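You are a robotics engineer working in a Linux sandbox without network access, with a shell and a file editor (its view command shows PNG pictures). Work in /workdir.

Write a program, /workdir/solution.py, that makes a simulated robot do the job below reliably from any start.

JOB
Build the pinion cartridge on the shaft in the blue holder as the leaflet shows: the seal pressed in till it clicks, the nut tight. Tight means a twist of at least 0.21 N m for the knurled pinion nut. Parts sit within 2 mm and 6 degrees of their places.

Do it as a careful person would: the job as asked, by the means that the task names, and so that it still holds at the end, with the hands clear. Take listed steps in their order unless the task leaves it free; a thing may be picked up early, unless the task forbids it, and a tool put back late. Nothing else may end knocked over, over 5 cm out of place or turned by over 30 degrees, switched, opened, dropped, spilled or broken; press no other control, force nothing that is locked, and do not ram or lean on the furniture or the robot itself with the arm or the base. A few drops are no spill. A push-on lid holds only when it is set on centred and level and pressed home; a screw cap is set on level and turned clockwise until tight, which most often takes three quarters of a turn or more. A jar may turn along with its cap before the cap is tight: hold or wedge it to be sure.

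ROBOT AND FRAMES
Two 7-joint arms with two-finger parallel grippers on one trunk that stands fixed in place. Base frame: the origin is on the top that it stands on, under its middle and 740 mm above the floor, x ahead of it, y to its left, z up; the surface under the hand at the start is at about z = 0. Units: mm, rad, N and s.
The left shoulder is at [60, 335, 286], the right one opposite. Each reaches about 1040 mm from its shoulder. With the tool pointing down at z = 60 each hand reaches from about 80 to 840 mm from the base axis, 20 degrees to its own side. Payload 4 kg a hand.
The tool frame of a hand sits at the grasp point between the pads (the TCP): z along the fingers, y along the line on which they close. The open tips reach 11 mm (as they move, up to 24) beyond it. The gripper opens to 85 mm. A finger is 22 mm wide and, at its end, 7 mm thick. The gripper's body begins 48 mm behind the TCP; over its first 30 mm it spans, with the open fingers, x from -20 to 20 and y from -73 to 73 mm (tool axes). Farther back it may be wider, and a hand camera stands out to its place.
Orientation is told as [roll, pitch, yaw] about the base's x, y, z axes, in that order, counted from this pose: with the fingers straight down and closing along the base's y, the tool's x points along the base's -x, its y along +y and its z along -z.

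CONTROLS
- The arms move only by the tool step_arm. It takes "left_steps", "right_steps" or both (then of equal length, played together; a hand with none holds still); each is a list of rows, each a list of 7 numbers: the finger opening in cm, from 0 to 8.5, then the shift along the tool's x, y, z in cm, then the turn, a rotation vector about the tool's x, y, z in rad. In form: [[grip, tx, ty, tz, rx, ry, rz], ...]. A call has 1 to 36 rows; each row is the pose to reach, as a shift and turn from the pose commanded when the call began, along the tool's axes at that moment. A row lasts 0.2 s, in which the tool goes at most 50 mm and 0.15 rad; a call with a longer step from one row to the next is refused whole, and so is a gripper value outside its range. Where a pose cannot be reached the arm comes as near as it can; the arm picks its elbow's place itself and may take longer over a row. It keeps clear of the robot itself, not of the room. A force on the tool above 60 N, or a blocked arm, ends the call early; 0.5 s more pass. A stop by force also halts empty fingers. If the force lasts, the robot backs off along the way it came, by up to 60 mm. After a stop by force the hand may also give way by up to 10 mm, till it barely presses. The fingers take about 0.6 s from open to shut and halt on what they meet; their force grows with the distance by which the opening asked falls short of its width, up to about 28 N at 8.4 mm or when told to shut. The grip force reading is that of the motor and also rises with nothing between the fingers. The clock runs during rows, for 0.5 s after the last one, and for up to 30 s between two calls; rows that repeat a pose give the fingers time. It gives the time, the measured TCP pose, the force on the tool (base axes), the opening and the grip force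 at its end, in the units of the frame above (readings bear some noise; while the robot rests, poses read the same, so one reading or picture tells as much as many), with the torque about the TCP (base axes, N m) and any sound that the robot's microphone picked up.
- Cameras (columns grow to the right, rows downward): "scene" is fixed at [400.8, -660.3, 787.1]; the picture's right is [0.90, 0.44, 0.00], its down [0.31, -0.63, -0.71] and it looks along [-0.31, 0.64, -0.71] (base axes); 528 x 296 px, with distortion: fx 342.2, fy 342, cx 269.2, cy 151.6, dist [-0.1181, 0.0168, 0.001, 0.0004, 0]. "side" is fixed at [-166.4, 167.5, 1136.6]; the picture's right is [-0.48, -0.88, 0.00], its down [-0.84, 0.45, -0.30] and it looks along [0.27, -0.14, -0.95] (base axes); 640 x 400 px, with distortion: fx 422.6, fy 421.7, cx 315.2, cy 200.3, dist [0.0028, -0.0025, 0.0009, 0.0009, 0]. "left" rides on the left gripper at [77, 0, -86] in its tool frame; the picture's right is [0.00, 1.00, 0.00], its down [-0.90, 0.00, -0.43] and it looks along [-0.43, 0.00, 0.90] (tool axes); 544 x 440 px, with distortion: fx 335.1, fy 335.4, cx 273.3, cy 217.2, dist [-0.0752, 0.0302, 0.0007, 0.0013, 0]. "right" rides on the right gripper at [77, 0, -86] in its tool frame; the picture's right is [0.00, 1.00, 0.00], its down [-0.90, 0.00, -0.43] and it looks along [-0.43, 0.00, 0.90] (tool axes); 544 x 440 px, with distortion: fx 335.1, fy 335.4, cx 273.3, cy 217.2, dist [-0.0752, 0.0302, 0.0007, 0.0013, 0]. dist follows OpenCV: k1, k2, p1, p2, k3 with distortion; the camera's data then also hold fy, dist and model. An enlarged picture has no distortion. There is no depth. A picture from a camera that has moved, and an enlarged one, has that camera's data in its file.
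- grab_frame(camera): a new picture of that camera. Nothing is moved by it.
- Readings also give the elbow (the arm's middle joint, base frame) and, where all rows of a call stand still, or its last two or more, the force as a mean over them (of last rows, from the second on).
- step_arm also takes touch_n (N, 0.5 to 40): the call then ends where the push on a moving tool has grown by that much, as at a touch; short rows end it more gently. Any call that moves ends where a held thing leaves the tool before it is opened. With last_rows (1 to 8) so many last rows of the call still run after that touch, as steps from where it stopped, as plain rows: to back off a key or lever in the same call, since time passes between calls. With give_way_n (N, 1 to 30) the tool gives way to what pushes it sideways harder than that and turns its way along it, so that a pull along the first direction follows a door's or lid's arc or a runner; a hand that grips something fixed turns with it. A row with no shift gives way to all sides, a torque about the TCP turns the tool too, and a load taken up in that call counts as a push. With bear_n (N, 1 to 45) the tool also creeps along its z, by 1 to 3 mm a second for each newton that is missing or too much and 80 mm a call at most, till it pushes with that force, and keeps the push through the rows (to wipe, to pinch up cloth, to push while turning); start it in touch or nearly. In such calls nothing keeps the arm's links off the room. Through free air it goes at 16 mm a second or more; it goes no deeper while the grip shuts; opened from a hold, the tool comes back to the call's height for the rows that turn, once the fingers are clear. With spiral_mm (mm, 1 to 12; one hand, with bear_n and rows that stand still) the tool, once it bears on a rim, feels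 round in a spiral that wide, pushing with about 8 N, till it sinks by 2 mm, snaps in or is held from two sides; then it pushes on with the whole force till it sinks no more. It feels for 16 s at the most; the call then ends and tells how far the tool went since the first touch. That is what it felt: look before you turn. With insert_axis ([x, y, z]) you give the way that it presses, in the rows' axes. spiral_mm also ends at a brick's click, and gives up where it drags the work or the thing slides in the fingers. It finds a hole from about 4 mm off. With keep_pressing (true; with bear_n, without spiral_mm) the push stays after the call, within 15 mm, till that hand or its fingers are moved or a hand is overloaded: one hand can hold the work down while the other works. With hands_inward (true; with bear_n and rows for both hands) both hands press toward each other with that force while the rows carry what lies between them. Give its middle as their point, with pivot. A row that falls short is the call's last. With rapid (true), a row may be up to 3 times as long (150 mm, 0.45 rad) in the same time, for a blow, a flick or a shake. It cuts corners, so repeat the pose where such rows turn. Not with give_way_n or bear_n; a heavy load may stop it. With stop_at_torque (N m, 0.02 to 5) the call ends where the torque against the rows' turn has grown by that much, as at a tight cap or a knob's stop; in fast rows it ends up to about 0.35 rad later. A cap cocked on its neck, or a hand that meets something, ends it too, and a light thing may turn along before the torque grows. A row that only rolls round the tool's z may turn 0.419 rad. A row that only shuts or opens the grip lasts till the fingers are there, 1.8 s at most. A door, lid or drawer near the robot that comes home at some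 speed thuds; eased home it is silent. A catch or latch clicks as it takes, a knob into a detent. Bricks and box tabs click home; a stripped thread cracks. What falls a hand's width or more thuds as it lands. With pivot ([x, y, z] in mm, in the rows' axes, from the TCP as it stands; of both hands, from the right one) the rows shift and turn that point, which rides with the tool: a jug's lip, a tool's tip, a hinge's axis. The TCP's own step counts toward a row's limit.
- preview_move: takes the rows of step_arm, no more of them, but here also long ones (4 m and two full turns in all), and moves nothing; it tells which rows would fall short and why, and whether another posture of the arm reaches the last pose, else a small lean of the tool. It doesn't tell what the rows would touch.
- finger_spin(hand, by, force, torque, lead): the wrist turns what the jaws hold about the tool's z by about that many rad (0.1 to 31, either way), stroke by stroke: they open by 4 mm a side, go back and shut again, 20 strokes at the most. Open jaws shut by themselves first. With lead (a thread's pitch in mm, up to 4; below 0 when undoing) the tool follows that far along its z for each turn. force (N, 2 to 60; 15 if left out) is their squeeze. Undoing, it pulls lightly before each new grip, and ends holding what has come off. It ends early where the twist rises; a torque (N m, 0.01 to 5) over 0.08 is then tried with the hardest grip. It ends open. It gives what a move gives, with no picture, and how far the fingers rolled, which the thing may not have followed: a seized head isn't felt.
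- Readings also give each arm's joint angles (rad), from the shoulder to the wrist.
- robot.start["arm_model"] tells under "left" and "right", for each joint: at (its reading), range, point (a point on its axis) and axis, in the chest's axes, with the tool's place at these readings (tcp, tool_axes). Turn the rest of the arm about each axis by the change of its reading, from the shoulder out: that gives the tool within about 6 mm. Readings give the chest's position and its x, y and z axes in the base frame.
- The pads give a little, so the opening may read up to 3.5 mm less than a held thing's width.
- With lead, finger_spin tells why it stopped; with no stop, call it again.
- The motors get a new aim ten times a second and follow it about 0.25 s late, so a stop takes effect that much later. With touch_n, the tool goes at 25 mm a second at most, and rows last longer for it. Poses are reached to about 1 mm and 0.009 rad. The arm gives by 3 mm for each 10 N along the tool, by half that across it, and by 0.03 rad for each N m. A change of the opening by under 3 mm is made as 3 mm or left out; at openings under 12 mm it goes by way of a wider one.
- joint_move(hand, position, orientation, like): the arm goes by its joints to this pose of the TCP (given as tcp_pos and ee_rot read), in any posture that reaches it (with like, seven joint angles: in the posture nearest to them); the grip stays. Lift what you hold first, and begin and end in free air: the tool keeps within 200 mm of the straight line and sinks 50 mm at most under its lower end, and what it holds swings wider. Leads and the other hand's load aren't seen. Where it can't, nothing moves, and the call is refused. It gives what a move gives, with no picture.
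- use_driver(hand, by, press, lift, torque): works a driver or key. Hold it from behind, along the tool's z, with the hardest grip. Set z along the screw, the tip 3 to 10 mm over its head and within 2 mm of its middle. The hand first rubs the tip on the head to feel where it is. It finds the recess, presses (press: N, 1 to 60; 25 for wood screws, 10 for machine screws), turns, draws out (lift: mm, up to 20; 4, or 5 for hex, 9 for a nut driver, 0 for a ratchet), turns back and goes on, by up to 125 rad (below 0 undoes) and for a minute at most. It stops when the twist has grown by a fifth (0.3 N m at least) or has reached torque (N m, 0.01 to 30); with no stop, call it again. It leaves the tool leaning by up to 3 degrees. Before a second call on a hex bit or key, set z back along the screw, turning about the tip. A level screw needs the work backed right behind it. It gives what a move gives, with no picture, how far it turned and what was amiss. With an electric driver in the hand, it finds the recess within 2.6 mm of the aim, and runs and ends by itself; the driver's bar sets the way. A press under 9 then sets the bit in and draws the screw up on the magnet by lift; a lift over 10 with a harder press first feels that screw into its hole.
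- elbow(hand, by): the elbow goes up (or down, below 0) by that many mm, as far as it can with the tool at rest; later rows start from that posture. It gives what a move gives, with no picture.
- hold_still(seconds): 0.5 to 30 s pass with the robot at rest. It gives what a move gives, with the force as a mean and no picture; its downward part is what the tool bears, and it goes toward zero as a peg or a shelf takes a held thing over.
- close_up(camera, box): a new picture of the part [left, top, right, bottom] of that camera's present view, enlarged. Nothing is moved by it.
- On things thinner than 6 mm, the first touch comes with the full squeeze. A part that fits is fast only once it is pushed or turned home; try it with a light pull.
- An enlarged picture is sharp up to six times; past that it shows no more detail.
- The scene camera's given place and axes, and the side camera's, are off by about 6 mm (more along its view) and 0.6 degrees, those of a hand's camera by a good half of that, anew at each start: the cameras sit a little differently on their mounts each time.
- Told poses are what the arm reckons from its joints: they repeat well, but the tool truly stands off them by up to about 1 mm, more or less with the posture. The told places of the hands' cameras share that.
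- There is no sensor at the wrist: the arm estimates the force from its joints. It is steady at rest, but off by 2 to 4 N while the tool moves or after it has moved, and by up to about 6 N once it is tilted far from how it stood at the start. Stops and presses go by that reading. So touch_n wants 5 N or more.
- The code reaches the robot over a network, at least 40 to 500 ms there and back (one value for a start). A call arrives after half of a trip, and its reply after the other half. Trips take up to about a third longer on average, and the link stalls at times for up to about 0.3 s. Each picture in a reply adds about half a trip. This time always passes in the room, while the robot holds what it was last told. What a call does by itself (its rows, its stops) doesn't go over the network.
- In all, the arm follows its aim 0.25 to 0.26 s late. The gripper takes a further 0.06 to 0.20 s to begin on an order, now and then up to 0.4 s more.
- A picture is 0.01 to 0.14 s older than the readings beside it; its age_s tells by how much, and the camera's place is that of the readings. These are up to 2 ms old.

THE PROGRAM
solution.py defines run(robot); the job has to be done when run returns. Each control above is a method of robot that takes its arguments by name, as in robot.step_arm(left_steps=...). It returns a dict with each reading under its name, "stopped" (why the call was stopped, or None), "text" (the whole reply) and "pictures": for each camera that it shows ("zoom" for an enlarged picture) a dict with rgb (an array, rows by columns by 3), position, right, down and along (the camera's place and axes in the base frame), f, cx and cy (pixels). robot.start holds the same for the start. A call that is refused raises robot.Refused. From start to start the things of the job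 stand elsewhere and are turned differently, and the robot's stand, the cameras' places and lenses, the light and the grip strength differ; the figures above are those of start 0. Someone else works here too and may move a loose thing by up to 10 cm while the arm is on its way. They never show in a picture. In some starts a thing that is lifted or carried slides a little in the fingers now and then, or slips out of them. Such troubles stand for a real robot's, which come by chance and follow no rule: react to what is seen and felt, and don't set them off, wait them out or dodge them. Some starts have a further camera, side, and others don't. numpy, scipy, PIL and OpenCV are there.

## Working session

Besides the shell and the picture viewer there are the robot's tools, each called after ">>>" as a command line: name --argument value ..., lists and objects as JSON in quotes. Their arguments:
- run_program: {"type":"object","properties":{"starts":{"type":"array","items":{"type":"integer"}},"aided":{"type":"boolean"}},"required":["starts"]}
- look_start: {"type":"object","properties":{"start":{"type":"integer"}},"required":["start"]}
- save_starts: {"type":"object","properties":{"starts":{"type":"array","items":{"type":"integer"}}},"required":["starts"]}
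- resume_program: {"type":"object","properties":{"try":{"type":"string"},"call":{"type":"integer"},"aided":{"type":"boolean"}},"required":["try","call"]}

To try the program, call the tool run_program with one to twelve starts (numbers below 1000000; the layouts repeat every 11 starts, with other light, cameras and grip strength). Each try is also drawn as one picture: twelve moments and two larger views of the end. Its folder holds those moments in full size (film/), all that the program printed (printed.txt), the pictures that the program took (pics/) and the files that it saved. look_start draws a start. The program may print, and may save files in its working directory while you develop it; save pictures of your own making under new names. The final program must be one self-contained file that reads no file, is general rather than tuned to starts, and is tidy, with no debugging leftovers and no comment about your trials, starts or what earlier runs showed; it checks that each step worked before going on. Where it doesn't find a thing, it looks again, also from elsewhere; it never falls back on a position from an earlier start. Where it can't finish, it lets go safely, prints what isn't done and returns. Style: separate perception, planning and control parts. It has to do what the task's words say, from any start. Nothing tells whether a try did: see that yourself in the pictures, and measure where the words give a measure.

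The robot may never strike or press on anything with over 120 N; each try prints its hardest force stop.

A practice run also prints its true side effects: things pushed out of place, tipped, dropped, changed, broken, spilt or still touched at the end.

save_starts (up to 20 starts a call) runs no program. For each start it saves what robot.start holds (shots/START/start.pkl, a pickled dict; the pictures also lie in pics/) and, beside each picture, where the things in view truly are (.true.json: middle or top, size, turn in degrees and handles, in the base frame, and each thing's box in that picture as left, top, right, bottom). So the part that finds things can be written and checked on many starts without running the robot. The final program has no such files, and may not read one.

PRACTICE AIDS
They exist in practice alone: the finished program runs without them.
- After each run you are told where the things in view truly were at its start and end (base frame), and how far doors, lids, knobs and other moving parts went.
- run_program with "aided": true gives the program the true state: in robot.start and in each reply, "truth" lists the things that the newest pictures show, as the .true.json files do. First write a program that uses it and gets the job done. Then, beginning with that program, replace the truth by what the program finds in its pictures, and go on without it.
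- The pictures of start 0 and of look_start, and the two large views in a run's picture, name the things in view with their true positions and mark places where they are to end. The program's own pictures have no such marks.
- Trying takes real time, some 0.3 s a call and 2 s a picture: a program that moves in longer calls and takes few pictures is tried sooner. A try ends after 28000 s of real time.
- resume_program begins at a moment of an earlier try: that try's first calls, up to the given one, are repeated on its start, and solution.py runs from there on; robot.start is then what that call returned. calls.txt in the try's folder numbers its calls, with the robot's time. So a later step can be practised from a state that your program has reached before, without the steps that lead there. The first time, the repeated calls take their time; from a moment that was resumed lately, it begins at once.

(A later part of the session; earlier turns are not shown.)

>>> run_program --starts '[3007,178,179,180,181,182,183,184,185,186,187,188]' --aided true

```text
start 3007: the program ran to its end; ended at 941 s after 508 calls; force stops 0; side effects: none; picture: runs/065_start3007/film.png
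truly, at the start (base frame, mm): brass depth shim middle [57.0, -105.0, 16.0], turned -88.0 degrees; large bearing cone middle [140.0, -233.0, 8.0], turned -102.0 degrees; large bearing cup middle [246.0, -100.0, 7.0], turned -108.0 degrees; black spacer sleeve middle [271.0, 12.0, 11.0], turned -52.0 degrees; red bearing cage middle [241.0, -213.0, 30.0], turned -89.0 degrees; small bearing cup middle [246.0, -427.0, 6.0], turned -59.0 degrees; small bearing cone middle [140.0, -547.0, 8.0], turned -82.0 degrees; black oil slinger middle [59.0, -167.0, 16.0], turned -88.0 degrees; splined drive flange middle [228.0, -523.0, 13.0], turned -82.0 degrees; pinion washer middle [61.0, -225.0, 17.0], turned -88.0 degrees; green oil seal middle [62.0, -436.0, 6.0], turned -59.0 degrees; knurled pinion nut middle [11.0, -598.0, 8.0], turned -126.0 degrees; pinion leaflet middle [458.0, -408.0, 133.0], turned -77.0 degrees
truly, at the end (base frame, mm): large bearing cone middle [180.0, -330.0, 47.0], turned -164.0 degrees; large bearing cup middle [180.0, -330.0, 49.0], turned -90.0 degrees; black spacer sleeve middle [180.0, -330.0, 66.0], turned -64.0 degrees; red bearing cage middle [180.0, -330.0, 74.0], turned -97.0 degrees; small bearing cup middle [180.0, -330.0, 83.0], turned -80.0 degrees; small bearing cone middle [180.0, -330.0, 85.0], turned -112.0 degrees; splined drive flange middle [180.0, -330.0, 106.0], turned -159.0 degrees; pinion washer middle [179.0, -330.0, 120.0], turned -72.0 degrees; green oil seal middle [180.0, -330.0, 101.0], turned 54.0 degrees; knurled pinion nut middle [180.0, -330.0, 129.0], turned 104.0 degrees; pinion shaft middle [180.0, -330.0, 70.0], turned -95.0 degrees; shim board middle [59.0, -167.0, 8.0], turned -88.0 degrees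; pinion leaflet middle [458.0, -408.0, 133.0], turned -77.0 degrees
Trying to fit the oil seal: it is no longer where it was.
The cartridge is built.

start 178: the program ran to its end; ended at 940 s after 448 calls; force stops 0; side effects: none; picture: runs/065_start178/film.png
truly, at the start (base frame, mm): brass depth shim middle [223.0, -292.0, 16.0], turned 81.0 degrees; large bearing cone middle [250.0, -22.0, 8.0], turned 69.0 degrees; large bearing cup middle [138.0, -144.0, 7.0], turned 74.0 degrees; black spacer sleeve middle [52.0, -219.0, 11.0], turned 116.0 degrees; red bearing cage middle [-5.0, -131.0, 30.0], turned 99.0 degrees; small bearing cup middle [113.0, 74.0, 6.0], turned 93.0 degrees; small bearing cone middle [163.0, 234.0, 8.0], turned 112.0 degrees; black oil slinger middle [233.0, -230.0, 16.0], turned 81.0 degrees; splined drive flange middle [-16.0, 129.0, 13.0], turned 100.0 degrees; pinion washer middle [241.0, -173.0, 17.0], turned 81.0 degrees; green oil seal middle [222.0, 143.0, 6.0], turned 98.0 degrees; knurled pinion nut middle [315.0, 121.0, 8.0], turned 66.0 degrees
truly, at the end (base frame, mm): brass depth shim middle [120.0, -20.0, 39.0], turned 32.0 degrees; large bearing cone middle [120.0, -20.0, 47.0], turned 40.0 degrees; large bearing cup middle [120.0, -19.0, 49.0], turned 64.0 degrees; black spacer sleeve middle [120.0, -20.0, 66.0], turned 94.0 degrees; red bearing cage middle [120.0, -19.0, 74.0], turned 81.0 degrees; small bearing cup middle [120.0, -19.0, 83.0], turned 43.0 degrees; small bearing cone middle [120.0, -20.0, 85.0], turned 133.0 degrees; black oil slinger middle [120.0, -20.0, 93.0], turned 49.0 degrees; splined drive flange middle [120.0, -20.0, 106.0], turned 79.0 degrees;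 pinion washer middle [120.0, -19.0, 120.0], turned 43.0 degrees; green oil seal middle [120.0, -19.0, 101.0], turned 96.0 degrees; knurled pinion nut middle [120.0, -20.0, 129.0], turned -162.0 degrees; pinion shaft middle [120.0, -20.0, 70.0], turned 83.0 degrees; shim board middle [233.0, -230.0, 8.0], turned 81.0 degrees; pinion leaflet middle [-196.0, 39.0, 133.0], turned 83.0 degrees; bolt bin middle [450.0, 705.0, 420.0], turned 0.0 degrees
The cartridge is built.

start 179: the program ran to its end; ended at 971 s after 443 calls; force stops 0; side effects: none; picture: runs/065_start179/film.png
truly, at the start (base frame, mm): brass depth shim middle [315.0, -193.0, 16.0], turned 83.0 degrees; large bearing cone middle [323.0, 5.0, 8.0], turned 78.0 degrees; large bearing cup middle [90.0, -76.0, 7.0], turned 118.0 degrees; black spacer sleeve middle [147.0, -293.0, 11.0], turned 117.0 degrees; red bearing cage middle [101.0, -188.0, 30.0], turned 96.0 degrees; small bearing cup middle [202.0, 110.0, 6.0], turned 106.0 degrees; small bearing cone middle [124.0, 195.0, 8.0], turned 96.0 degrees; black oil slinger middle [323.0, -131.0, 16.0], turned 83.0 degrees; splined drive flange middle [9.0, 193.0, 13.0], turned 113.0 degrees; pinion washer middle [330.0, -74.0, 17.0], turned 83.0 degrees; green oil seal middle [285.0, 208.0, 6.0], turned 95.0 degrees; knurled pinion nut middle [283.0, 274.0, 8.0], turned 104.0 degrees; shim board middle [323.0, -131.0, 8.0], turned 83.0 degrees; pinion shaft middle [170.0, 30.0, 70.0], turned 90.0 degrees
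truly, at the end (base frame, mm): brass depth shim middle [170.0, 30.0, 39.0], turned 47.0 degrees; large bearing cone middle [170.0, 30.0, 47.0], turned 39.0 degrees; large bearing cup middle [170.0, 30.0, 49.0], turned 114.0 degrees; black spacer sleeve middle [170.0, 30.0, 66.0], turned 77.0 degrees; red bearing cage middle [170.0, 30.0, 74.0], turned 81.0 degrees; small bearing cup middle [170.0, 30.0, 83.0], turned 126.0 degrees; small bearing cone middle [170.0, 30.0, 85.0], turned 78.0 degrees; black oil slinger middle [170.0, 30.0, 93.0], turned 46.0 degrees; splined drive flange middle [170.0, 30.0, 106.0], turned 79.0 degrees; pinion washer middle [170.0, 29.0, 120.0], turned 108.0 degrees; green oil seal middle [170.0, 30.0, 101.0], turned 89.0 degrees; knurled pinion nut middle [170.0, 30.0, 129.0], turned -142.0 degrees; pinion shaft middle [170.0, 30.0, 70.0], turned 83.0 degrees; shim board middle [323.0, -131.0, 8.0], turned 83.0 degrees; pinion leaflet middle [-159.0, -25.0, 133.0], turned 89.0 degrees
The cartridge is built.

start 180: the program ran to its end; ended at 919 s after 523 calls; force stops 0; side effects: none; picture: runs/065_start180/film.png
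truly, at the start (base frame, mm): brass depth shim middle [57.0, -105.0, 16.0], turned -88.0 degrees; large bearing cone middle [140.0, -233.0, 8.0], turned -102.0 degrees; large bearing cup middle [246.0, -100.0, 7.0], turned -108.0 degrees; black spacer sleeve middle [271.0, 12.0, 11.0], turned -52.0 degrees; red bearing cage middle [241.0, -213.0, 30.0], turned -89.0 degrees; small bearing cup middle [246.0, -427.0, 6.0], turned -59.0 degrees; small bearing cone middle [140.0, -547.0, 8.0], turned -82.0 degrees; black oil slinger middle [59.0, -167.0, 16.0], turned -88.0 degrees; splined drive flange middle [228.0, -523.0, 13.0], turned -82.0 degrees; pinion washer middle [61.0, -225.0, 17.0], turned -88.0 degrees; green oil seal middle [62.0, -436.0, 6.0], turned -59.0 degrees; knurled pinion nut middle [11.0, -598.0, 8.0], turned -126.0 degrees; pinion leaflet middle [458.0, -408.0, 133.0], turned -77.0 degrees; pinion shaft middle [180.0, -330.0, 70.0], turned -90.0 degrees
truly, at the end (base frame, mm): brass depth shim middle [181.0, -330.0, 39.0], turned -47.0 degrees; large bearing cone middle [181.0, -330.0, 47.0], turned -152.0 degrees; large bearing cup middle [180.0, -329.0, 49.0], turned -89.0 degrees; black spacer sleeve middle [181.0, -330.0, 66.0], turned -64.0 degrees; red bearing cage middle [180.0, -329.0, 74.0], turned -96.0 degrees; small bearing cone middle [181.0, -330.0, 85.0], turned -114.0 degrees; black oil slinger middle [181.0, -330.0, 93.0], turned -66.0 degrees; splined drive flange middle [181.0, -330.0, 106.0], turned -159.0 degrees; pinion washer middle [180.0, -329.0, 120.0], turned -70.0 degrees; green oil seal middle [180.0, -329.0, 101.0], turned 12.0 degrees; knurled pinion nut middle [181.0, -330.0, 129.0], turned 100.0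 degrees; pinion shaft middle [181.0, -330.0, 70.0], turned -95.0 degrees; shim board middle [59.0, -167.0, 8.0], turned -88.0 degrees; pinion leaflet middle [458.0, -408.0, 133.0], turned -77.0 degrees
The cartridge is built.

start 181: the program ran to its end; ended at 1115 s after 577 calls; force stops 0; side effects: none; picture: runs/065_start181/film.png
truly, at the start (base frame, mm): brass depth shim middle [246.0, -166.0, 16.0], turned 101.0 degrees; large bearing cone middle [261.0, 38.0, 8.0], turned 51.0 degrees; large bearing cup middle [21.0, -220.0, 7.0], turned 99.0 degrees; black spacer sleeve middle [185.0, -234.0, 11.0], turned 84.0 degrees; red bearing cage middle [-6.0, -107.0, 30.0], turned 86.0 degrees; small bearing cup middle [164.0, 153.0, 6.0], turned 103.0 degrees; small bearing cone middle [170.0, 279.0, 8.0], turned 115.0 degrees; black oil slinger middle [234.0, -106.0, 16.0], turned 101.0 degrees; splined drive flange middle [47.0, 208.0, 13.0], turned 121.0 degrees; pinion washer middle [224.0, -49.0, 17.0], turned 101.0 degrees; green oil seal middle [270.0, 138.0, 6.0], turned 110.0 degrees; knurled pinion nut middle [263.0, 318.0, 8.0], turned 83.0 degrees; shim board middle [234.0, -106.0, 8.0], turned 101.0 degrees; pinion shaft middle [120.0, 30.0, 70.0], turned 90.0 degrees
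truly, at the end (base frame, mm): brass depth shim middle [120.0, 30.0, 39.0], turned 61.0 degrees; large bearing cone middle [120.0, 30.0, 47.0], turned -14.0 degrees; large bearing cup middle [120.0, 30.0, 49.0], turned 34.0 degrees; black spacer sleeve middle [120.0, 30.0, 66.0], turned 49.0 degrees; red bearing cage middle [120.0, 30.0, 74.0], turned 139.0 degrees; small bearing cup middle [120.0, 30.0, 83.0], turned 165.0 degrees; small bearing cone middle [120.0, 30.0, 85.0], turned 149.0 degrees; black oil slinger middle [120.0, 30.0, 93.0], turned 76.0 degrees; splined drive flange middle [120.0, 30.0, 106.0], turned 138.0 degrees; pinion washer middle [121.0, 30.0, 120.0], turned 82.0 degrees; green oil seal middle [120.0, 30.0, 101.0], turned 123.0 degrees; knurled pinion nut middle [120.0, 30.0, 129.0], turned -43.0 degrees; pinion shaft middle [120.0, 30.0, 70.0], turned 82.0 degrees; shim board middle [234.0, -106.0, 8.0], turned 101.0 degrees; pinion leaflet middle [-216.0, -23.0, 133.0], turned 92.0 degrees
Trying to fit the large bearing cone: the large bearing cone slipped out of the fingers.
Trying to fit the small bearing cup: the small bearing cup slipped out of the fingers.
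Trying to fit the small bearing cup: it is no longer where it was.
Trying to fit the small bearing cone: the small bearing cone slipped out of the fingers.
The cartridge is built.

start 182: the program ran to its end; ended at 940 s after 456 calls; force stops 0; side effects: none; picture: runs/065_start182/film.png
truly, at the start (base frame, mm): brass depth shim middle [274.0, -258.0, 16.0], turned 82.0 degrees; large bearing cone middle [175.0, -83.0, 8.0], turned 83.0 degrees; large bearing cup middle [193.0, -181.0, 7.0], turned 99.0 degrees; black spacer sleeve middle [12.0, -257.0, 11.0], turned 80.0 degrees; red bearing cage middle [58.0, -151.0, 30.0], turned 73.0 degrees; small bearing cup middle [236.0, 33.0, 6.0], turned 104.0 degrees; small bearing cone middle [165.0, 270.0, 8.0], turned 104.0 degrees; black oil slinger middle [283.0, -196.0, 16.0], turned 82.0 degrees; splined drive flange middle [75.0, 185.0, 13.0], turned 90.0 degrees; pinion washer middle [291.0, -139.0, 17.0], turned 82.0 degrees; green oil seal middle [188.0, 194.0, 6.0], turned 86.0 degrees; knurled pinion nut middle [152.0, 333.0, 8.0], turned 86.0 degrees
truly, at the end (base frame, mm): brass depth shim middle [120.0, 30.0, 39.0], turned 48.0 degrees; large bearing cone middle [120.0, 30.0, 47.0], turned 76.0 degrees; large bearing cup middle [120.0, 30.0, 49.0], turned 71.0 degrees; black spacer sleeve middle [120.0, 30.0, 66.0], turned 18.0 degrees; red bearing cage middle [120.0, 30.0, 74.0], turned 82.0 degrees; small bearing cup middle [121.0, 30.0, 83.0], turned 74.0 degrees; small bearing cone middle [120.0, 30.0, 85.0], turned 139.0 degrees; black oil slinger middle [120.0, 30.0, 93.0], turned 34.0 degrees; splined drive flange middle [120.0, 30.0, 106.0], turned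 140.0 degrees; pinion washer middle [120.0, 30.0, 120.0], turned 107.0 degrees; green oil seal middle [120.0, 30.0, 101.0], turned 99.0 degrees; knurled pinion nut middle [120.0, 30.0, 129.0], turned -34.0 degrees; pinion shaft middle [120.0, 30.0, 70.0], turned 85.0 degrees; shim board middle [283.0, -196.0, 8.0], turned 82.0 degrees; pinion leaflet middle [-209.0, -33.0, 133.0], turned 96.0 degrees
The cartridge is built.

start 183: the program ran to its end; ended at 1128 s after 537 calls; force stops 0; side effects: none; picture: runs/065_start183/film.png
truly, at the start (base frame, mm): brass depth shim middle [341.0, -322.0, 16.0], turned 87.0 degrees; large bearing cone middle [269.0, -73.0, 8.0], turned 72.0 degrees; large bearing cup middle [169.0, -187.0, 7.0], turned 71.0 degrees; black spacer sleeve middle [198.0, -349.0, 11.0], turned 126.0 degrees; red bearing cage middle [56.0, -189.0, 30.0], turned 70.0 degrees; small bearing cup middle [154.0, 67.0, 6.0], turned 63.0 degrees; small bearing cone middle [75.0, 228.0, 8.0], turned 95.0 degrees; black oil slinger middle [345.0, -260.0, 16.0], turned 87.0 degrees; splined drive flange middle [40.0, 129.0, 13.0], turned 77.0 degrees; pinion washer middle [349.0, -202.0, 17.0], turned 87.0 degrees; green oil seal middle [273.0, 104.0, 6.0], turned 109.0 degrees; knurled pinion nut middle [198.0, 291.0, 8.0], turned 92.0 degrees; shim board middle [345.0, -260.0, 8.0], turned 87.0 degrees; pinion shaft middle [170.0, -20.0, 70.0], turned 90.0 degrees
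truly, at the end (base frame, mm): brass depth shim middle [169.0, -20.0, 39.0], turned 154.0 degrees; large bearing cone middle [169.0, -20.0, 47.0], turned 49.0 degrees; large bearing cup middle [169.0, -20.0, 49.0], turned 84.0 degrees; black spacer sleeve middle [169.0, -20.0, 66.0], turned 69.0 degrees; red bearing cage middle [169.0, -20.0, 74.0], turned 48.0 degrees; small bearing cup middle [170.0, -20.0, 83.0], turned 54.0 degrees; small bearing cone middle [170.0, -20.0, 85.0], turned -13.0 degrees; black oil slinger middle [169.0, -20.0, 93.0], turned 125.0 degrees; splined drive flange middle [170.0, -20.0, 106.0], turned 80.0 degrees; pinion washer middle [170.0, -19.0, 120.0], turned 96.0 degrees; green oil seal middle [169.0, -20.0, 101.0], turned 84.0 degrees; knurled pinion nut middle [170.0, -20.0, 129.0], turned -153.0 degrees; pinion shaft middle [170.0, -20.0, 70.0], turned 84.0 degrees; pinion leaflet middle [-174.0, -31.0, 133.0], turned 92.0 degrees; shim board middle [345.0, -260.0, 8.0], turned 87.0 degrees
Trying to fit the small bearing cup: the small bearing cup slipped out of the fingers.
The cartridge is built.

start 184: the program ran to its end; ended at 860 s after 442 calls; force stops 0; side effects: none; picture: runs/065_start184/film.png
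truly, at the start (base frame, mm): brass depth shim middle [294.0, -203.0, 16.0], turned 86.0 degrees; large bearing cone middle [284.0, 15.0, 8.0], turned 93.0 degrees; large bearing cup middle [185.0, -135.0, 7.0], turned 78.0 degrees; black spacer sleeve middle [277.0, -264.0, 11.0], turned 100.0 degrees; red bearing cage middle [20.0, -148.0, 30.0], turned 107.0 degrees; small bearing cup middle [113.0, 160.0, 6.0], turned 115.0 degrees; small bearing cone middle [181.0, 285.0, 8.0], turned 121.0 degrees; black oil slinger middle [298.0, -142.0, 16.0], turned 86.0 degrees; splined drive flange middle [14.0, 99.0, 13.0], turned 56.0 degrees; pinion washer middle [302.0, -84.0, 17.0], turned 86.0 degrees; green oil seal middle [231.0, 89.0, 6.0], turned 88.0 degrees; knurled pinion nut middle [315.0, 205.0, 8.0], turned 98.0 degrees; shim board middle [298.0, -142.0, 8.0], turned 86.0 degrees; pinion shaft middle [120.0, 30.0, 70.0], turned 90.0 degrees
truly, at the end (base frame, mm): brass depth shim middle [120.0, 30.0, 39.0], turned 47.0 degrees; large bearing cone middle [120.0, 29.0, 47.0], turned 54.0 degrees; large bearing cup middle [120.0, 29.0, 49.0], turned 59.0 degrees; black spacer sleeve middle [120.0, 30.0, 66.0], turned 46.0 degrees; red bearing cage middle [120.0, 30.0, 74.0], turned 81.0 degrees; small bearing cup middle [121.0, 30.0, 83.0], turned 143.0 degrees; small bearing cone middle [120.0, 30.0, 85.0], turned 150.0 degrees; black oil slinger middle [120.0, 30.0, 93.0], turned 46.0 degrees; splined drive flange middle [120.0, 30.0, 106.0], turned 19.0 degrees; pinion washer middle [120.0, 30.0, 120.0], turned 81.0 degrees; green oil seal middle [120.0, 30.0, 101.0], turned 78.0 degrees; knurled pinion nut middle [120.0, 30.0, 129.0], turned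 -33.0 degrees; pinion shaft middle [120.0, 30.0, 70.0], turned 83.0 degrees; shim board middle [298.0, -142.0, 8.0], turned 86.0 degrees; pinion leaflet middle [-204.0, 22.0, 133.0], turned 94.0 degrees
The cartridge is built.

start 185: the program ran to its end; ended at 793 s after 422 calls; force stops 0; side effects: none; picture: runs/065_start185/film.png
truly, at the start (base frame, mm): brass depth shim middle [266.0, -231.0, 16.0], turned 76.0 degrees; large bearing cone middle [169.0, -152.0, 8.0], turned 120.0 degrees; large bearing cup middle [31.0, -109.0, 7.0], turned 89.0 degrees; black spacer sleeve middle [170.0, -234.0, 11.0], turned 68.0 degrees; red bearing cage middle [26.0, -227.0, 30.0], turned 92.0 degrees; small bearing cup middle [235.0, 0.0, 6.0], turned 102.0 degrees; small bearing cone middle [55.0, 201.0, 8.0], turned 99.0 degrees; black oil slinger middle [281.0, -171.0, 16.0], turned 76.0 degrees; splined drive flange middle [13.0, 117.0, 13.0], turned 118.0 degrees; pinion washer middle [294.0, -114.0, 17.0], turned 76.0 degrees; green oil seal middle [254.0, 167.0, 6.0], turned 104.0 degrees; knurled pinion nut middle [175.0, 161.0, 8.0], turned 93.0 degrees; shim board middle [281.0, -171.0, 8.0], turned 76.0 degrees
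truly, at the end (base frame, mm): brass depth shim middle [120.0, -20.0, 39.0], turned 32.0 degrees; large bearing cone middle [120.0, -20.0, 47.0], turned 98.0 degrees; large bearing cup middle [120.0, -20.0, 49.0], turned 88.0 degrees; black spacer sleeve middle [120.0, -20.0, 66.0], turned 42.0 degrees; red bearing cage middle [120.0, -20.0, 74.0], turned 19.0 degrees; small bearing cup middle [120.0, -20.0, 83.0], turned 76.0 degrees; small bearing cone middle [120.0, -20.0, 85.0], turned 151.0 degrees; black oil slinger middle [120.0, -20.0, 93.0], turned 31.0 degrees; splined drive flange middle [120.0, -20.0, 106.0], turned 78.0 degrees; pinion washer middle [120.0, -20.0, 120.0], turned 79.0 degrees; green oil seal middle [120.0, -20.0, 101.0], turned 115.0 degrees; knurled pinion nut middle [120.0, -20.0, 129.0], turned -78.0 degrees; pinion shaft middle [120.0, -20.0, 70.0], turned 82.0 degrees; pinion leaflet middle [-179.0, -46.0, 133.0], turned 89.0 degrees; shim board middle [281.0, -171.0, 8.0], turned 76.0 degrees; bolt bin middle [450.0, 705.0, 420.0], turned 0.0 degrees
The cartridge is built.

start 186: the program ran to its end; ended at 1021 s after 505 calls; force stops 0; side effects: none; picture: runs/065_start186/film.png
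truly, at the start (base frame, mm): brass depth shim middle [319.0, -270.0, 16.0], turned 73.0 degrees; large bearing cone middle [190.0, -173.0, 8.0], turned 84.0 degrees; large bearing cup middle [225.0, -259.0, 7.0], turned 89.0 degrees; black spacer sleeve middle [316.0, -349.0, 11.0], turned 84.0 degrees; red bearing cage middle [43.0, -132.0, 30.0], turned 74.0 degrees; small bearing cup middle [171.0, 142.0, 6.0], turned 92.0 degrees; small bearing cone middle [85.0, 226.0, 8.0], turned 60.0 degrees; black oil slinger middle [336.0, -211.0, 16.0], turned 73.0 degrees; splined drive flange middle [21.0, 126.0, 13.0], turned 103.0 degrees; pinion washer middle [353.0, -155.0, 17.0], turned 73.0 degrees; green oil seal middle [341.0, 76.0, 6.0], turned 108.0 degrees; knurled pinion nut middle [271.0, 236.0, 8.0], turned 65.0 degrees; shim board middle [336.0, -211.0, 8.0], turned 73.0 degrees
truly, at the end (base frame, mm): brass depth shim middle [170.0, -20.0, 39.0], turned 86.0 degrees; large bearing cone middle [170.0, -20.0, 47.0], turned 95.0 degrees; large bearing cup middle [170.0, -20.0, 49.0], turned 124.0 degrees; black spacer sleeve middle [170.0, -20.0, 66.0], turned 129.0 degrees; red bearing cage middle [170.0, -20.0, 74.0], turned 79.0 degrees; small bearing cup middle [169.0, -20.0, 83.0], turned 116.0 degrees; small bearing cone middle [170.0, -20.0, 85.0], turned 50.0 degrees; black oil slinger middle [170.0, -20.0, 93.0], turned 85.0 degrees; splined drive flange middle [170.0, -20.0, 106.0], turned 79.0 degrees; pinion washer middle [170.0, -20.0, 120.0], turned 97.0 degrees; green oil seal middle [170.0, -20.0, 101.0], turned 104.0 degrees; knurled pinion nut middle [170.0, -20.0, 129.0], turned -103.0 degrees; pinion shaft middle [170.0,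 -20.0, 70.0], turned 83.0 degrees; shim board middle [336.0, -211.0, 8.0], turned 73.0 degrees; pinion leaflet middle [-170.0, -41.0, 133.0], turned 86.0 degrees; bolt middle [483.0, 674.0, 370.0], turned 6.0 degrees
Trying to fit the bearing cage: it is no longer where it was.
The cartridge is built.

start 187: the program ran to its end; ended at 1054 s after 476 calls; force stops 0; side effects: none; picture: runs/065_start187/film.png
truly, at the start (base frame, mm): brass depth shim middle [57.0, 237.0, 16.0], turned -101.0 degrees; large bearing cone middle [201.0, 56.0, 8.0], turned -56.0 degrees; large bearing cup middle [142.0, 145.0, 7.0], turned -68.0 degrees; black spacer sleeve middle [163.0, 240.0, 11.0], turned -126.0 degrees; red bearing cage middle [319.0, 92.0, 30.0], turned -87.0 degrees; small bearing cup middle [164.0, -121.0, 6.0], turned -93.0 degrees; small bearing cone middle [151.0, -262.0, 8.0], turned -102.0 degrees; black oil slinger middle [45.0, 176.0, 16.0], turned -101.0 degrees; splined drive flange middle [255.0, -227.0, 13.0], turned -62.0 degrees; pinion washer middle [33.0, 119.0, 17.0], turned -101.0 degrees; green oil seal middle [90.0, -81.0, 6.0], turned -75.0 degrees; knurled pinion nut middle [158.0, -329.0, 8.0], turned -62.0 degrees; pinion leaflet middle [514.0, -67.0, 133.0], turned -84.0 degrees; white tray middle [305.0, 585.0, 13.0], turned -90.0 degrees; pinion shaft middle [180.0, -30.0, 70.0], turned -90.0 degrees
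truly, at the end (base frame, mm): brass depth shim middle [180.0, -30.0, 39.0], turned -98.0 degrees; large bearing cone middle [180.0, -30.0, 47.0], turned -54.0 degrees; large bearing cup middle [180.0, -31.0, 49.0], turned -86.0 degrees; red bearing cage middle [180.0, -31.0, 74.0], turned -99.0 degrees; small bearing cup middle [180.0, -30.0, 83.0], turned -140.0 degrees; small bearing cone middle [180.0, -30.0, 85.0], turned -127.0 degrees; black oil slinger middle [180.0, -30.0, 93.0], turned -117.0 degrees; splined drive flange middle [180.0, -30.0, 106.0], turned -40.0 degrees; pinion washer middle [180.0, -30.0, 120.0], turned -104.0 degrees; green oil seal middle [180.0, -31.0, 101.0], turned -82.0 degrees; knurled pinion nut middle [180.0, -30.0, 129.0], turned 141.0 degrees; pinion shaft middle [180.0, -30.0, 70.0], turned -96.0 degrees; shim board middle [45.0, 176.0, 8.0], turned -101.0 degrees; pinion leaflet middle [514.0, -67.0, 133.0], turned -84.0 degrees
Trying to fit the nut: it is no longer where it was.
The cartridge is built.

start 188: the program ran to its end; ended at 894 s after 485 calls; force stops 0; side effects: none; picture: runs/065_start188/film.png
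truly, at the start (base frame, mm): brass depth shim middle [33.0, -110.0, 16.0], turned -75.0 degrees; large bearing cone middle [146.0, -348.0, 8.0], turned -88.0 degrees; large bearing cup middle [232.0, -185.0, 7.0], turned -84.0 degrees; black spacer sleeve middle [232.0, -91.0, 11.0], turned -122.0 degrees; red bearing cage middle [251.0, -283.0, 30.0], turned -67.0 degrees; small bearing cup middle [211.0, -522.0, 6.0], turned -83.0 degrees; small bearing cone middle [124.0, -670.0, 8.0], turned -90.0 degrees; black oil slinger middle [49.0, -170.0, 16.0], turned -75.0 degrees; splined drive flange middle [265.0, -608.0, 13.0], turned -117.0 degrees; pinion washer middle [64.0, -226.0, 17.0], turned -75.0 degrees; green oil seal middle [57.0, -519.0, 6.0], turned -118.0 degrees; knurled pinion nut middle [4.0, -652.0, 8.0], turned -91.0 degrees; pinion leaflet middle [506.0, -463.0, 133.0], turned -83.0 degrees; pinion shaft middle [180.0, -430.0, 70.0], turned -90.0 degrees; white tray middle [305.0, 185.0, 13.0], turned -90.0 degrees
truly, at the end (base frame, mm): brass depth shim middle [180.0, -430.0, 39.0], turned -17.0 degrees; large bearing cone middle [180.0, -430.0, 47.0], turned -132.0 degrees; large bearing cup middle [180.0, -430.0, 49.0], turned -81.0 degrees; black spacer sleeve middle [180.0, -429.0, 66.0], turned -90.0 degrees; red bearing cage middle [180.0, -430.0, 74.0], turned -38.0 degrees; small bearing cup middle [180.0, -430.0, 83.0], turned -60.0 degrees; small bearing cone middle [180.0, -430.0, 85.0], turned -128.0 degrees; black oil slinger middle [180.0, -430.0, 93.0], turned -19.0 degrees; splined drive flange middle [180.0, -430.0, 106.0], turned 142.0 degrees; pinion washer middle [180.0, -429.0, 120.0], turned -61.0 degrees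; green oil seal middle [180.0, -430.0, 101.0], turned -107.0 degrees; knurled pinion nut middle [180.0, -430.0, 129.0], turned 90.0 degrees; pinion shaft middle [180.0, -430.0, 70.0], turned -94.0 degrees; pinion leaflet middle [506.0, -463.0, 133.0], turned -83.0 degrees; shim board middle [49.0, -170.0, 8.0], turned -75.0 degrees
The cartridge is built.
```

```bash
cd /workdir; grep -E "^touched|^doubtful|TROUBLE|^examined|RELAY|DRAG|^nudge" runs/065_*/log.txt | cut -c1-170; for f in runs/065_*/log.txt; do echo $f $(grep -c "^survey" $f) $(grep "DONE find" $f | cut -d' ' -f9-); done
```

```text
runs/065_start181/log.txt:TROUBLE fit the large bearing cone the large bearing cone slipped out of the fingers 
runs/065_start181/log.txt:examined 0.0 None [259.93, 35.35, 0.01] 0.932
runs/065_start181/log.txt:TROUBLE fit the small bearing cup the small bearing cup slipped out of the fingers 
runs/065_start181/log.txt:examined 0.0 None [165.28, 152.18, 0.54] 0.927
runs/065_start181/log.txt:TROUBLE fit the small bearing cup it is no longer where it was 
runs/065_start181/log.txt:examined 0.0 None [68.08, 139.49, 1.59] 0.794
runs/065_start181/log.txt:TROUBLE fit the small bearing cone the small bearing cone slipped out of the fingers 
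runs/065_start181/log.txt:examined 0.0 None [159.14, 272.81, -1.03] 0.834
runs/065_start183/log.txt:TROUBLE fit the small bearing cup the small bearing cup slipped out of the fingers 
runs/065_start183/log.txt:examined 0.0 None [157.87, 62.91, 0.43] 0.988
runs/065_start183/log.txt:nudge touch 5.948
runs/065_start183/log.txt:nudged 5.848 [-1.3, -0.8, 15.3]
runs/065_start186/log.txt:TROUBLE fit the bearing cage it is no longer where it was 
runs/065_start187/log.txt:TROUBLE fit the nut it is no longer where it was 
runs/065_start188/log.txt:RELAY None
runs/065_start188/log.txt:examined 0.0 None [146.15, -347.8, -0.08] 0.906
runs/065_start188/log.txt:DRAG left 0.92 0.628 2.573 [154.86, -279.81, 0.0]
runs/065_start3007/log.txt:touched 0.97 0.1
runs/065_start3007/log.txt:TROUBLE fit the oil seal it is no longer where it was 
runs/065_start178/log.txt 3 ck 1 call 23 t 42.9 cpu 27
runs/065_start179/log.txt 2 ck 1 call 18 t 33.6 cpu 27
runs/065_start180/log.txt 4 ck 1 call 27 t 46.9 cpu 33
runs/065_start181/log.txt 9 ck 1 call 34 t 60.8 cpu 33
runs/065_start182/log.txt 2 ck 1 call 19 t 31.4 cpu 27
runs/065_start183/log.txt 5 ck 1 call 26 t 51.7 cpu 32
runs/065_start184/log.txt 2 ck 1 call 19 t 33.1 cpu 28
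runs/065_start185/log.txt 2 ck 1 call 18 t 22.1 cpu 26
runs/065_start186/log.txt 8 ck 1 call 48 t 96.3 cpu 40
runs/065_start187/log.txt 3 ck 1 call 19 t 34.1 cpu 24
runs/065_start188/log.txt 4 ck 1 call 25 t 35.5 cpu 31
runs/065_start3007/log.txt 4 ck 1 call 23 t 37.1 cpu 30
```

```bash
cd /workdir && grep -n "nudge touch" runs/065_start183/log.txt; awk '/examined 0.0 None \[157.87/{f=1} f{print} /DONE fit the small bearing cone/{exit}' runs/065_start183/log.txt | grep -vE "^   [0-9]+ (joint_move|hold_still|close_up|grab_frame)" | cut -c1-190 | head -90
```

```text
511:nudge touch 5.948
examined 0.0 None [157.87, 62.91, 0.43] 0.988
   266 step_arm right  t 474.7 [156.3, 64.2, 89.0] [0.001, 0.526, 2.355] F [0.1, -0.1, 4.1] w 60.0 0.2 
pick right 1.745 0.524 1.562 [1.69, 0.9, 0.45, 1.45, -0.14, 1.34, -2.64]
    truth 270 [[158.0, 63.0, 6.0], 50.0, 0, [0.0, 12.0]]
loose [157.68, 63.28, 0.57] 0.965 [0.95, 0.98]
   271 step_arm right  t 481.1 [157.2, 67.0, 46.0] [0.002, 0.523, 1.748] F [-1.7, 0.4, 2.2] w 60.0 0.1 
   272 step_arm right {'touch_n': 6.0} t 482.8 [157.2, 66.9, 27.2] [0.002, 0.522, 1.75] F [0.1, -0.4, 3.8] w 60.0 0.0 
    truth 274 [[158.0, 63.0, 6.0], 50.0, 0, [0.0, 12.0]]
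loose [157.61, 63.21, 0.83] 0.971 [0.95, 0.99]
   275 step_arm right  t 485.9 [157.0, 67.1, 27.7] [0.0, 0.522, 1.743] F [0.5, -0.3, 4.3] w 46.7 36.1 
   276 step_arm right  t 487.9 [157.3, 67.0, 42.8] [0.002, 0.522, 1.745] F [-0.8, 0.6, 1.5] w 46.7 36.5 
   277 step_arm right  t 490.0 [157.4, 66.9, 79.8] [0.0, 0.52, 1.745] F [-1.2, 1.4, 1.4] w 46.7 35.7 
mount 2.618 0.099 [1.64, 0.39, 0.0, 1.93, 0.47, 1.17, -2.42]
   281 step_arm right  t 497.1 [166.1, -18.5, 168.4] [-0.003, 0.524, 2.618] F [-0.3, 0.5, 4.1] w 46.4 35.9 
    truth 283 [[170.0, -20.0, 147.0], 97.0, 1, [141.0, 154.0]]
held [-0.14, -0.03, 0.83] [0.12, -0.04] 0.985 tip [169.06, -20.47, 131.97] 0.858
miss [-0.05, -0.19, -0.0] 0.0
   284 step_arm right  t 501.8 [166.3, -19.0, 129.3] [-0.005, 0.524, 2.618] F [0.1, 0.2, 3.4] w 46.4 36.0 
    truth 286 [[170.0, -21.0, 108.0], 97.0, 1, [101.0, 114.0]]
held [-0.19, -0.26, 0.85] [0.15, 0.16] 0.969 tip [168.73, -20.56, 131.96] 0.949
miss [-0.56, 0.42, 0.0] 0.0
   287 step_arm right  t 505.5 [165.4, -18.2, 128.7] [-0.005, 0.524, 2.618] F [-1.3, -0.2, 2.9] w 46.4 35.7 
    truth 289 [[169.0, -20.0, 107.0], 97.0, 1, [101.0, 114.0]]
held [-0.05, -0.38, 0.69] [0.08, -0.05] 0.988 tip [168.99, -20.59, 131.92] 0.925
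miss [0.46, -0.29, 0.0] 0.0
   290 step_arm right  t 509.4 [165.5, -18.6, 130.2] [-0.005, 0.524, 2.618] F [-0.9, 2.3, 2.7] w 46.4 35.9 
    truth 292 [[169.0, -20.0, 109.0], 97.0, 1, [102.0, 115.0]]
held [0.05, -0.27, 0.28] [0.09, -0.07] 0.981 tip [168.91, -20.52, 131.91] 0.919
miss [0.18, 0.07, 0.0] 0.0
    truth 294 [[169.0, -20.0, 109.0], 97.0, 1, [102.0, 115.0]]
held [-0.04, -0.18, 0.59] [0.1, -0.06] 0.981 tip [168.91, -20.41, 131.92] 0.93
   295 step_arm right  t 514.2 [165.6, -18.5, 130.0] [-0.005, 0.524, 2.618] F [-1.1, 2.0, 3.3] w 61.6 0.0 
   296 step_arm right  t 515.1 [165.4, -18.4, 150.6] [-0.007, 0.522, 2.616] F [-2.4, 0.3, 3.0] w 61.6 0.0 
    truth 298 [[170.0, -20.0, 92.0], 93.0, 8, [82.0, 101.0]]
   299 step_arm right  t 517.7 [165.5, -19.2, 195.7] [-0.007, 0.52, 2.616] F [-1.8, 0.9, 0.6] w 61.6 0.1 
inspect small bearing cup tip [168.84, -20.6, 132.0] 26.25 0.568 [0.17, -0.09, -0.0]
on shaft 0.406 [0.57, -1.02, -1.21]
   300 step_arm right  t 519.8 [165.8, -18.8, 194.9] [0.005, 0.522, 2.621] F [-1.4, 0.2, 1.2] w 33.4 0.1 
   302 step_arm right  t 521.9 [164.0, -19.6, 173.5] [0.002, 0.525, 2.876] F [-1.9, -0.5, 2.4] w 33.4 0.0 
   303 step_arm right {'touch_n': 6.0} t 525.6 [164.2, -19.7, 121.6] [0.002, 0.523, 2.876] F [-1.6, -0.6, 4.9] w 33.4 0.7 stopped in row 14 (right hand): the force on the tool changed by as 
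nudge touch 5.948
   304 step_arm right {'bear_n': 15.2, 'insert_axis': [-0.4999999999999997, 4.0320813679904486e-16, 0.8660254037844385]} t 529.4 [165.8, -16.6, 121.5] [0.004, 0.522, 2.281] F [-1.3, -0.8, 15
nudged 5.848 [-1.3, -0.8, 15.3]
   305 step_arm right  t 531.0 [165.6, -17.0, 190.6] [0.0, 0.52, 2.279] F [-1.3, 0.8, 2.2] w 33.4 0.0 
    truth 307 [[169.0, -20.0, 84.0], 59.0, 0, [78.0, 90.0]]
   308 step_arm right  t 533.3 [165.5, -17.1, 195.0] [0.002, 0.524, 2.279] F [-1.4, 0.1, 1.5] w 33.4 0.0 
inspect small bearing cup tip [169.16, -20.52, 132.0] 26.25 0.594 [0.17, -0.09, -0.0]
on shaft 0.998 [0.1, 0.41, 0.15]
===== DONE fit the small bearing cup ck 7 call 308 t 533.3 cpu 75
   309 step_arm right  t 536.1 [165.5, -17.0, 194.8] [0.002, 0.524, 2.279] F [-1.3, 0.3, 1.5] w 59.7 0.0 
pick right -1.92 0.524 0.668 [1.65, 0.64, -0.0, 1.98, 1.39, 0.22, -1.76]
    truth 312 [[75.0, 228.0, 8.0], 95.0, 0, [0.0, 15.0]]
loose [74.83, 227.55, -1.18] 0.991 [0.99, 0.99]
   313 step_arm right  t 543.0 [73.9, 223.7, 50.1] [0.002, 0.522, -1.922] F [-1.9, 0.2, 2.3] w 59.7 0.0 
   314 step_arm right {'touch_n': 6.0} t 544.7 [73.6, 223.7, 30.8] [0.002, 0.524, -1.922] F [0.5, -1.9, 1.2] w 59.7 0.2 
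    truth 316 [[75.0, 228.0, 8.0], 95.0, 0, [0.0, 15.0]]
loose [74.81, 227.41, -0.49] 0.984 [1.0, 0.97]
   317 step_arm right  t 547.6 [73.5, 223.6, 31.0] [0.0, 0.522, -1.922] F [0.1, -1.7, 1.3] w 45.2 36.1 
   318 step_arm right  t 549.6 [72.9, 224.0, 45.9] [0.0, 0.524, -1.922] F [-0.3, -1.3, 1.6] w 45.2 35.9 
   319 step_arm right  t 551.7 [78.3, 221.1, 83.5] [0.0, 0.524, -1.922] F [-0.1, -2.2, -0.9] w 45.2 35.1 
mount 2.618 0.062 [1.64, 0.38, 0.0, 1.93, 0.46, 1.18, -2.42]
   322 step_arm right  t 559.5 [166.4, -18.6, 171.5] [-0.002, 0.522, 2.616] F [0.1, 0.2, 2.8] w 44.8 36.3 
    truth 324 [[169.0, -20.0, 149.0], -2.0, 1, [141.0, 157.0]]
held [-0.89, 0.39, -0.33] [-0.2, -0.23] 0.881 tip [169.23, -20.39, 131.98] 0.784
miss [0.32, -0.26, -0.0] 0.0
   325 step_arm right  t 563.1 [166.2, -18.4, 169.3] [-0.002, 0.522, 2.618] F [-1.1, -0.6, 2.1] w 44.8 36.0 
    truth 327 [[169.0, -20.0, 147.0], -2.0, 1, [138.0, 155.0]]
held [-0.89, 0.38, -0.3] [-0.2, -0.26] 0.881 tip [168.98, -20.35, 131.97] 0.792
miss [0.26, -0.42, -0.0] 0.0
   328 step_arm right  t 566.8 [165.9, -19.3, 168.9] [-0.002, 0.522, 2.618] F [-1.8, 0.3, 2.4] w 44.8 35.6 
    truth 330 [[169.0, -21.0, 146.0], -2.0, 1, [138.0, 154.0]]
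held [-0.69, 0.46, -0.17] [-0.24, -0.29] 0.884 tip [169.15, -20.4, 131.99] 0.782
miss [0.53, 0.36, -0.0] 0.0
   331 step_arm right  t 570.7 [166.6, -18.9, 169.5] [-0.002, 0.522, 2.618] F [-1.0, 0.4, 1.4] w 44.8 35.7 
    truth 333 [[170.0, -21.0, 147.0], -2.0, 1, [139.0, 155.0]]
held [-0.91, 0.28, -0.34] [-0.18, -0.21] 0.867 tip [169.03, -20.39, 132.01] 0.788
miss [-0.07, 0.15, -0.0] 0.0
   334 step_arm right {'touch_n': 6.0} t 574.8 [166.9, -18.6, 148.5] [-0.002, 0.522, 2.616] F [-0.2, 0.1, 3.7] w 44.8 35.8 
   335 step_arm right {'touch_n': 6.0} t 582.7 [166.5, -18.7, 144.6] [-0.002, 0.52, 2.616] F [-0.9, -0.2, 1.5] w 44.8 35.8 
wound 113.223 [-0.9, -0.2, 1.5]
   336 step_arm right {'touch_n': 6.0} t 584.8 [166.5, -18.6, 129.5] [-0.002, 0.522, 2.616] F [-1.1, -0.1, 2.3] w 44.8 36.1 
down 98.123 wanted 98.0 [-1.1, -0.1, 2.3]
    truth 338 [[170.0, -20.0, 107.0], -2.0, 0, [99.0, 114.0]]
held [-0.76, 0.2, -0.36] [-0.12, -0.04] 0.942 tip [169.05, -20.35, 131.98] 0.904
   339 step_arm right  t 588.1 [166.5, -18.6, 129.5] [-0.002, 0.52, 2.616] F [-1.0, -0.1, 3.2] w 58.9 0.0 
   340 step_arm right  t 589.0 [166.3, -19.5, 149.9] [-0.004, 0.52, 2.616] F [-0.6, 0.1, 1.6] w 58.9 0.0 
    truth 342 [[170.0, -20.0, 85.0], -8.0, 0, [77.0, 93.0]]
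   343 step_arm right  t 591.6 [166.5, -19.1, 194.9] [-0.003, 0.519, 2.617] F [0.3, 1.4, 2.8] w 58.9 0.1 
inspect small bearing cone tip [168.92, -20.67, 132.0] 26.25 0.537 [0.17, -0.09, -0.0]
on shaft 0.754 [0.31, 0.19, 0.36]
```

```bash
cd /workdir && python3 build.py && python3 lint.py; cp solution.py old/solution_066.py; rm -rf old/src_066; cp -r src old/src_066; md5sum solution.py; grep -nE "dbg|log\(|truth|pickle|open\(" solution.py; diff old/solution_062.py solution.py
```

```text
unused top run
unused function run
2046 lines
2ad2668390c65ee87c8cf47e0e505019  solution.py
218,219c218,221
<         return replace(self, rings=self.underside, width=2 * radius, hold=max(self.height - level - 5, 3),
<                        bite=2, play=min(14, 85 - 2 * radius), leans=(-47,), turn=112,
---
>         only_a_rib = all(self.height - z < 3 for r, z in self.outline if r == radius)
>         hold = 0.2 if only_a_rib else max(self.height - level - 5, 3)
>         return replace(self, rings=self.underside, width=2 * radius, hold=hold, bite=min(hold, 2),
>                        play=min(14, 85 - 2 * radius), leans=(-47,), turn=112,
775a778,785
>     def sight_gap(self, hand, eye, spots):
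>         """By how much the lines of sight from this hand's camera to the spots clear the robot and the shaft."""
>         idle = HANDS[hand == 'left']
>         lines = eye + np.linspace(0.1, 0.97, 12)[:, None] * (spots - eye)[..., None, :]
>         posts = post_gap(lines, np.vstack([self.fixed_posts, self.tower]))
>         balls = ball_gap(lines, np.vstack([self.body(idle, self.posture[idle]), MAST_BALLS]))
>         return np.concatenate([posts, balls], -1).min((-2, -1))
> 
892a903
>         self.glimpses = []          # doubtful finds, as pairs of a part and its foot
910a922,926
>     def seen_before(self, part, foot):
>         """Keep a doubtful find; returns whether an earlier picture showed the part there too."""
>         self.glimpses.append((part, foot))
>         return any(part == other and np.linalg.norm(foot - place) < 8 for other, place in self.glimpses[:-1])
> 
1375a1392,1402
>     def descend(self, tcp, height):
>         """Feel down toward a point; returns whether the tool got below this height without meeting anything."""
>         free = self.force[2]
>         # The force reading may jump as the arm moves; at a real touch, the push is still there when the arm rests.
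>         for speed in (22, 12, 8, 8):
>             if not self.feel(tcp, speed) or self.tcp[2] < height:
>                 return True
>             if self.force[2] - free > TOUCH / 2:
>                 break
>         return False
> 
1541,1543d1567
<             idle = HANDS[hand == 'left']
<             bodies = np.vstack([self.planner.body(idle, self.planner.posture[idle]), MAST_BALLS])
<             posts = np.vstack([self.planner.fixed_posts, self.planner.tower])
1545,1546c1569
<                 line = eye + np.linspace(0.1, 0.97, 12)[:, None] * (spots[row > 0] - eye)[:, None]
<                 row[row > 0] *= np.minimum(post_gap(line, posts).min((1, 2)), ball_gap(line, bodies).min((1, 2))) > 15
---
>                 row[row > 0] *= self.planner.sight_gap(hand, eye, spots[row > 0]) > 15
1566,1567c1589,1590
<         """Take a close look at whatever in the view may be one of these parts, and note where they lie."""
<         bench, tried = self.bench, []
---
>         """Look closely at what may be one of these parts, and note the finds; returns those that are in doubt."""
>         bench, tried, doubtful = self.bench, [], []
1569,1570c1592,1593
<             known = tried + list(bench.places.values())
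<             if any(np.hypot(*(near - foot)[:2]) < 22 for foot in known) or not bench.may_hold_part(near):
---
>             known = any(np.hypot(*(near - foot)[:2]) < 22 for foot in tried + list(bench.places.values()))
>             if known or not bench.may_hold_part(near) or self.planner.sight_gap(arm.hand, view.eye, near + 15 * UP) < 0:
1577c1600,1605
<                 bench.note(part, view.level(foot, 6.0 if part.askew else 0.0 if fallen else part.shelf))
---
>                 foot = view.level(foot, 6.0 if part.askew else 0.0 if fallen else part.shelf)
>                 # The few edges of a part on its side are easily mistaken, so two pictures have to agree on it.
>                 if part.heading is None or bench.seen_before(part, foot):
>                     bench.note(part, foot)
>                 else:
>                     doubtful.append(foot)
1579c1607,1608
<                 return
---
>                 break
>         return doubtful
1586c1615
<         unseen = np.ones(len(spots))
---
>         unseen, doubtful = np.ones(len(spots)), []
1591a1621,1622
>             for foot in doubtful:
>                 weights += 10 * (np.linalg.norm(spots - foot, axis=1) < 35)
1598c1629
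<             self.scan(arm, view, missing)
---
>             doubtful = self.scan(arm, view, missing)
1627c1658
< ATTEMPTS = 8
---
> ATTEMPTS = 12
1659c1690
<             self.planner.whim = 0.6 * attempt
---
>             self.planner.whim = 0.6 * min(attempt, 7)
1830c1861
<         if arm.feel(hold - press * UP, speed=22) and arm.tcp[2] > hold[2] + 1.5:
---
>         if not arm.descend(hold - press * UP, hold[2] + 1.5):
```

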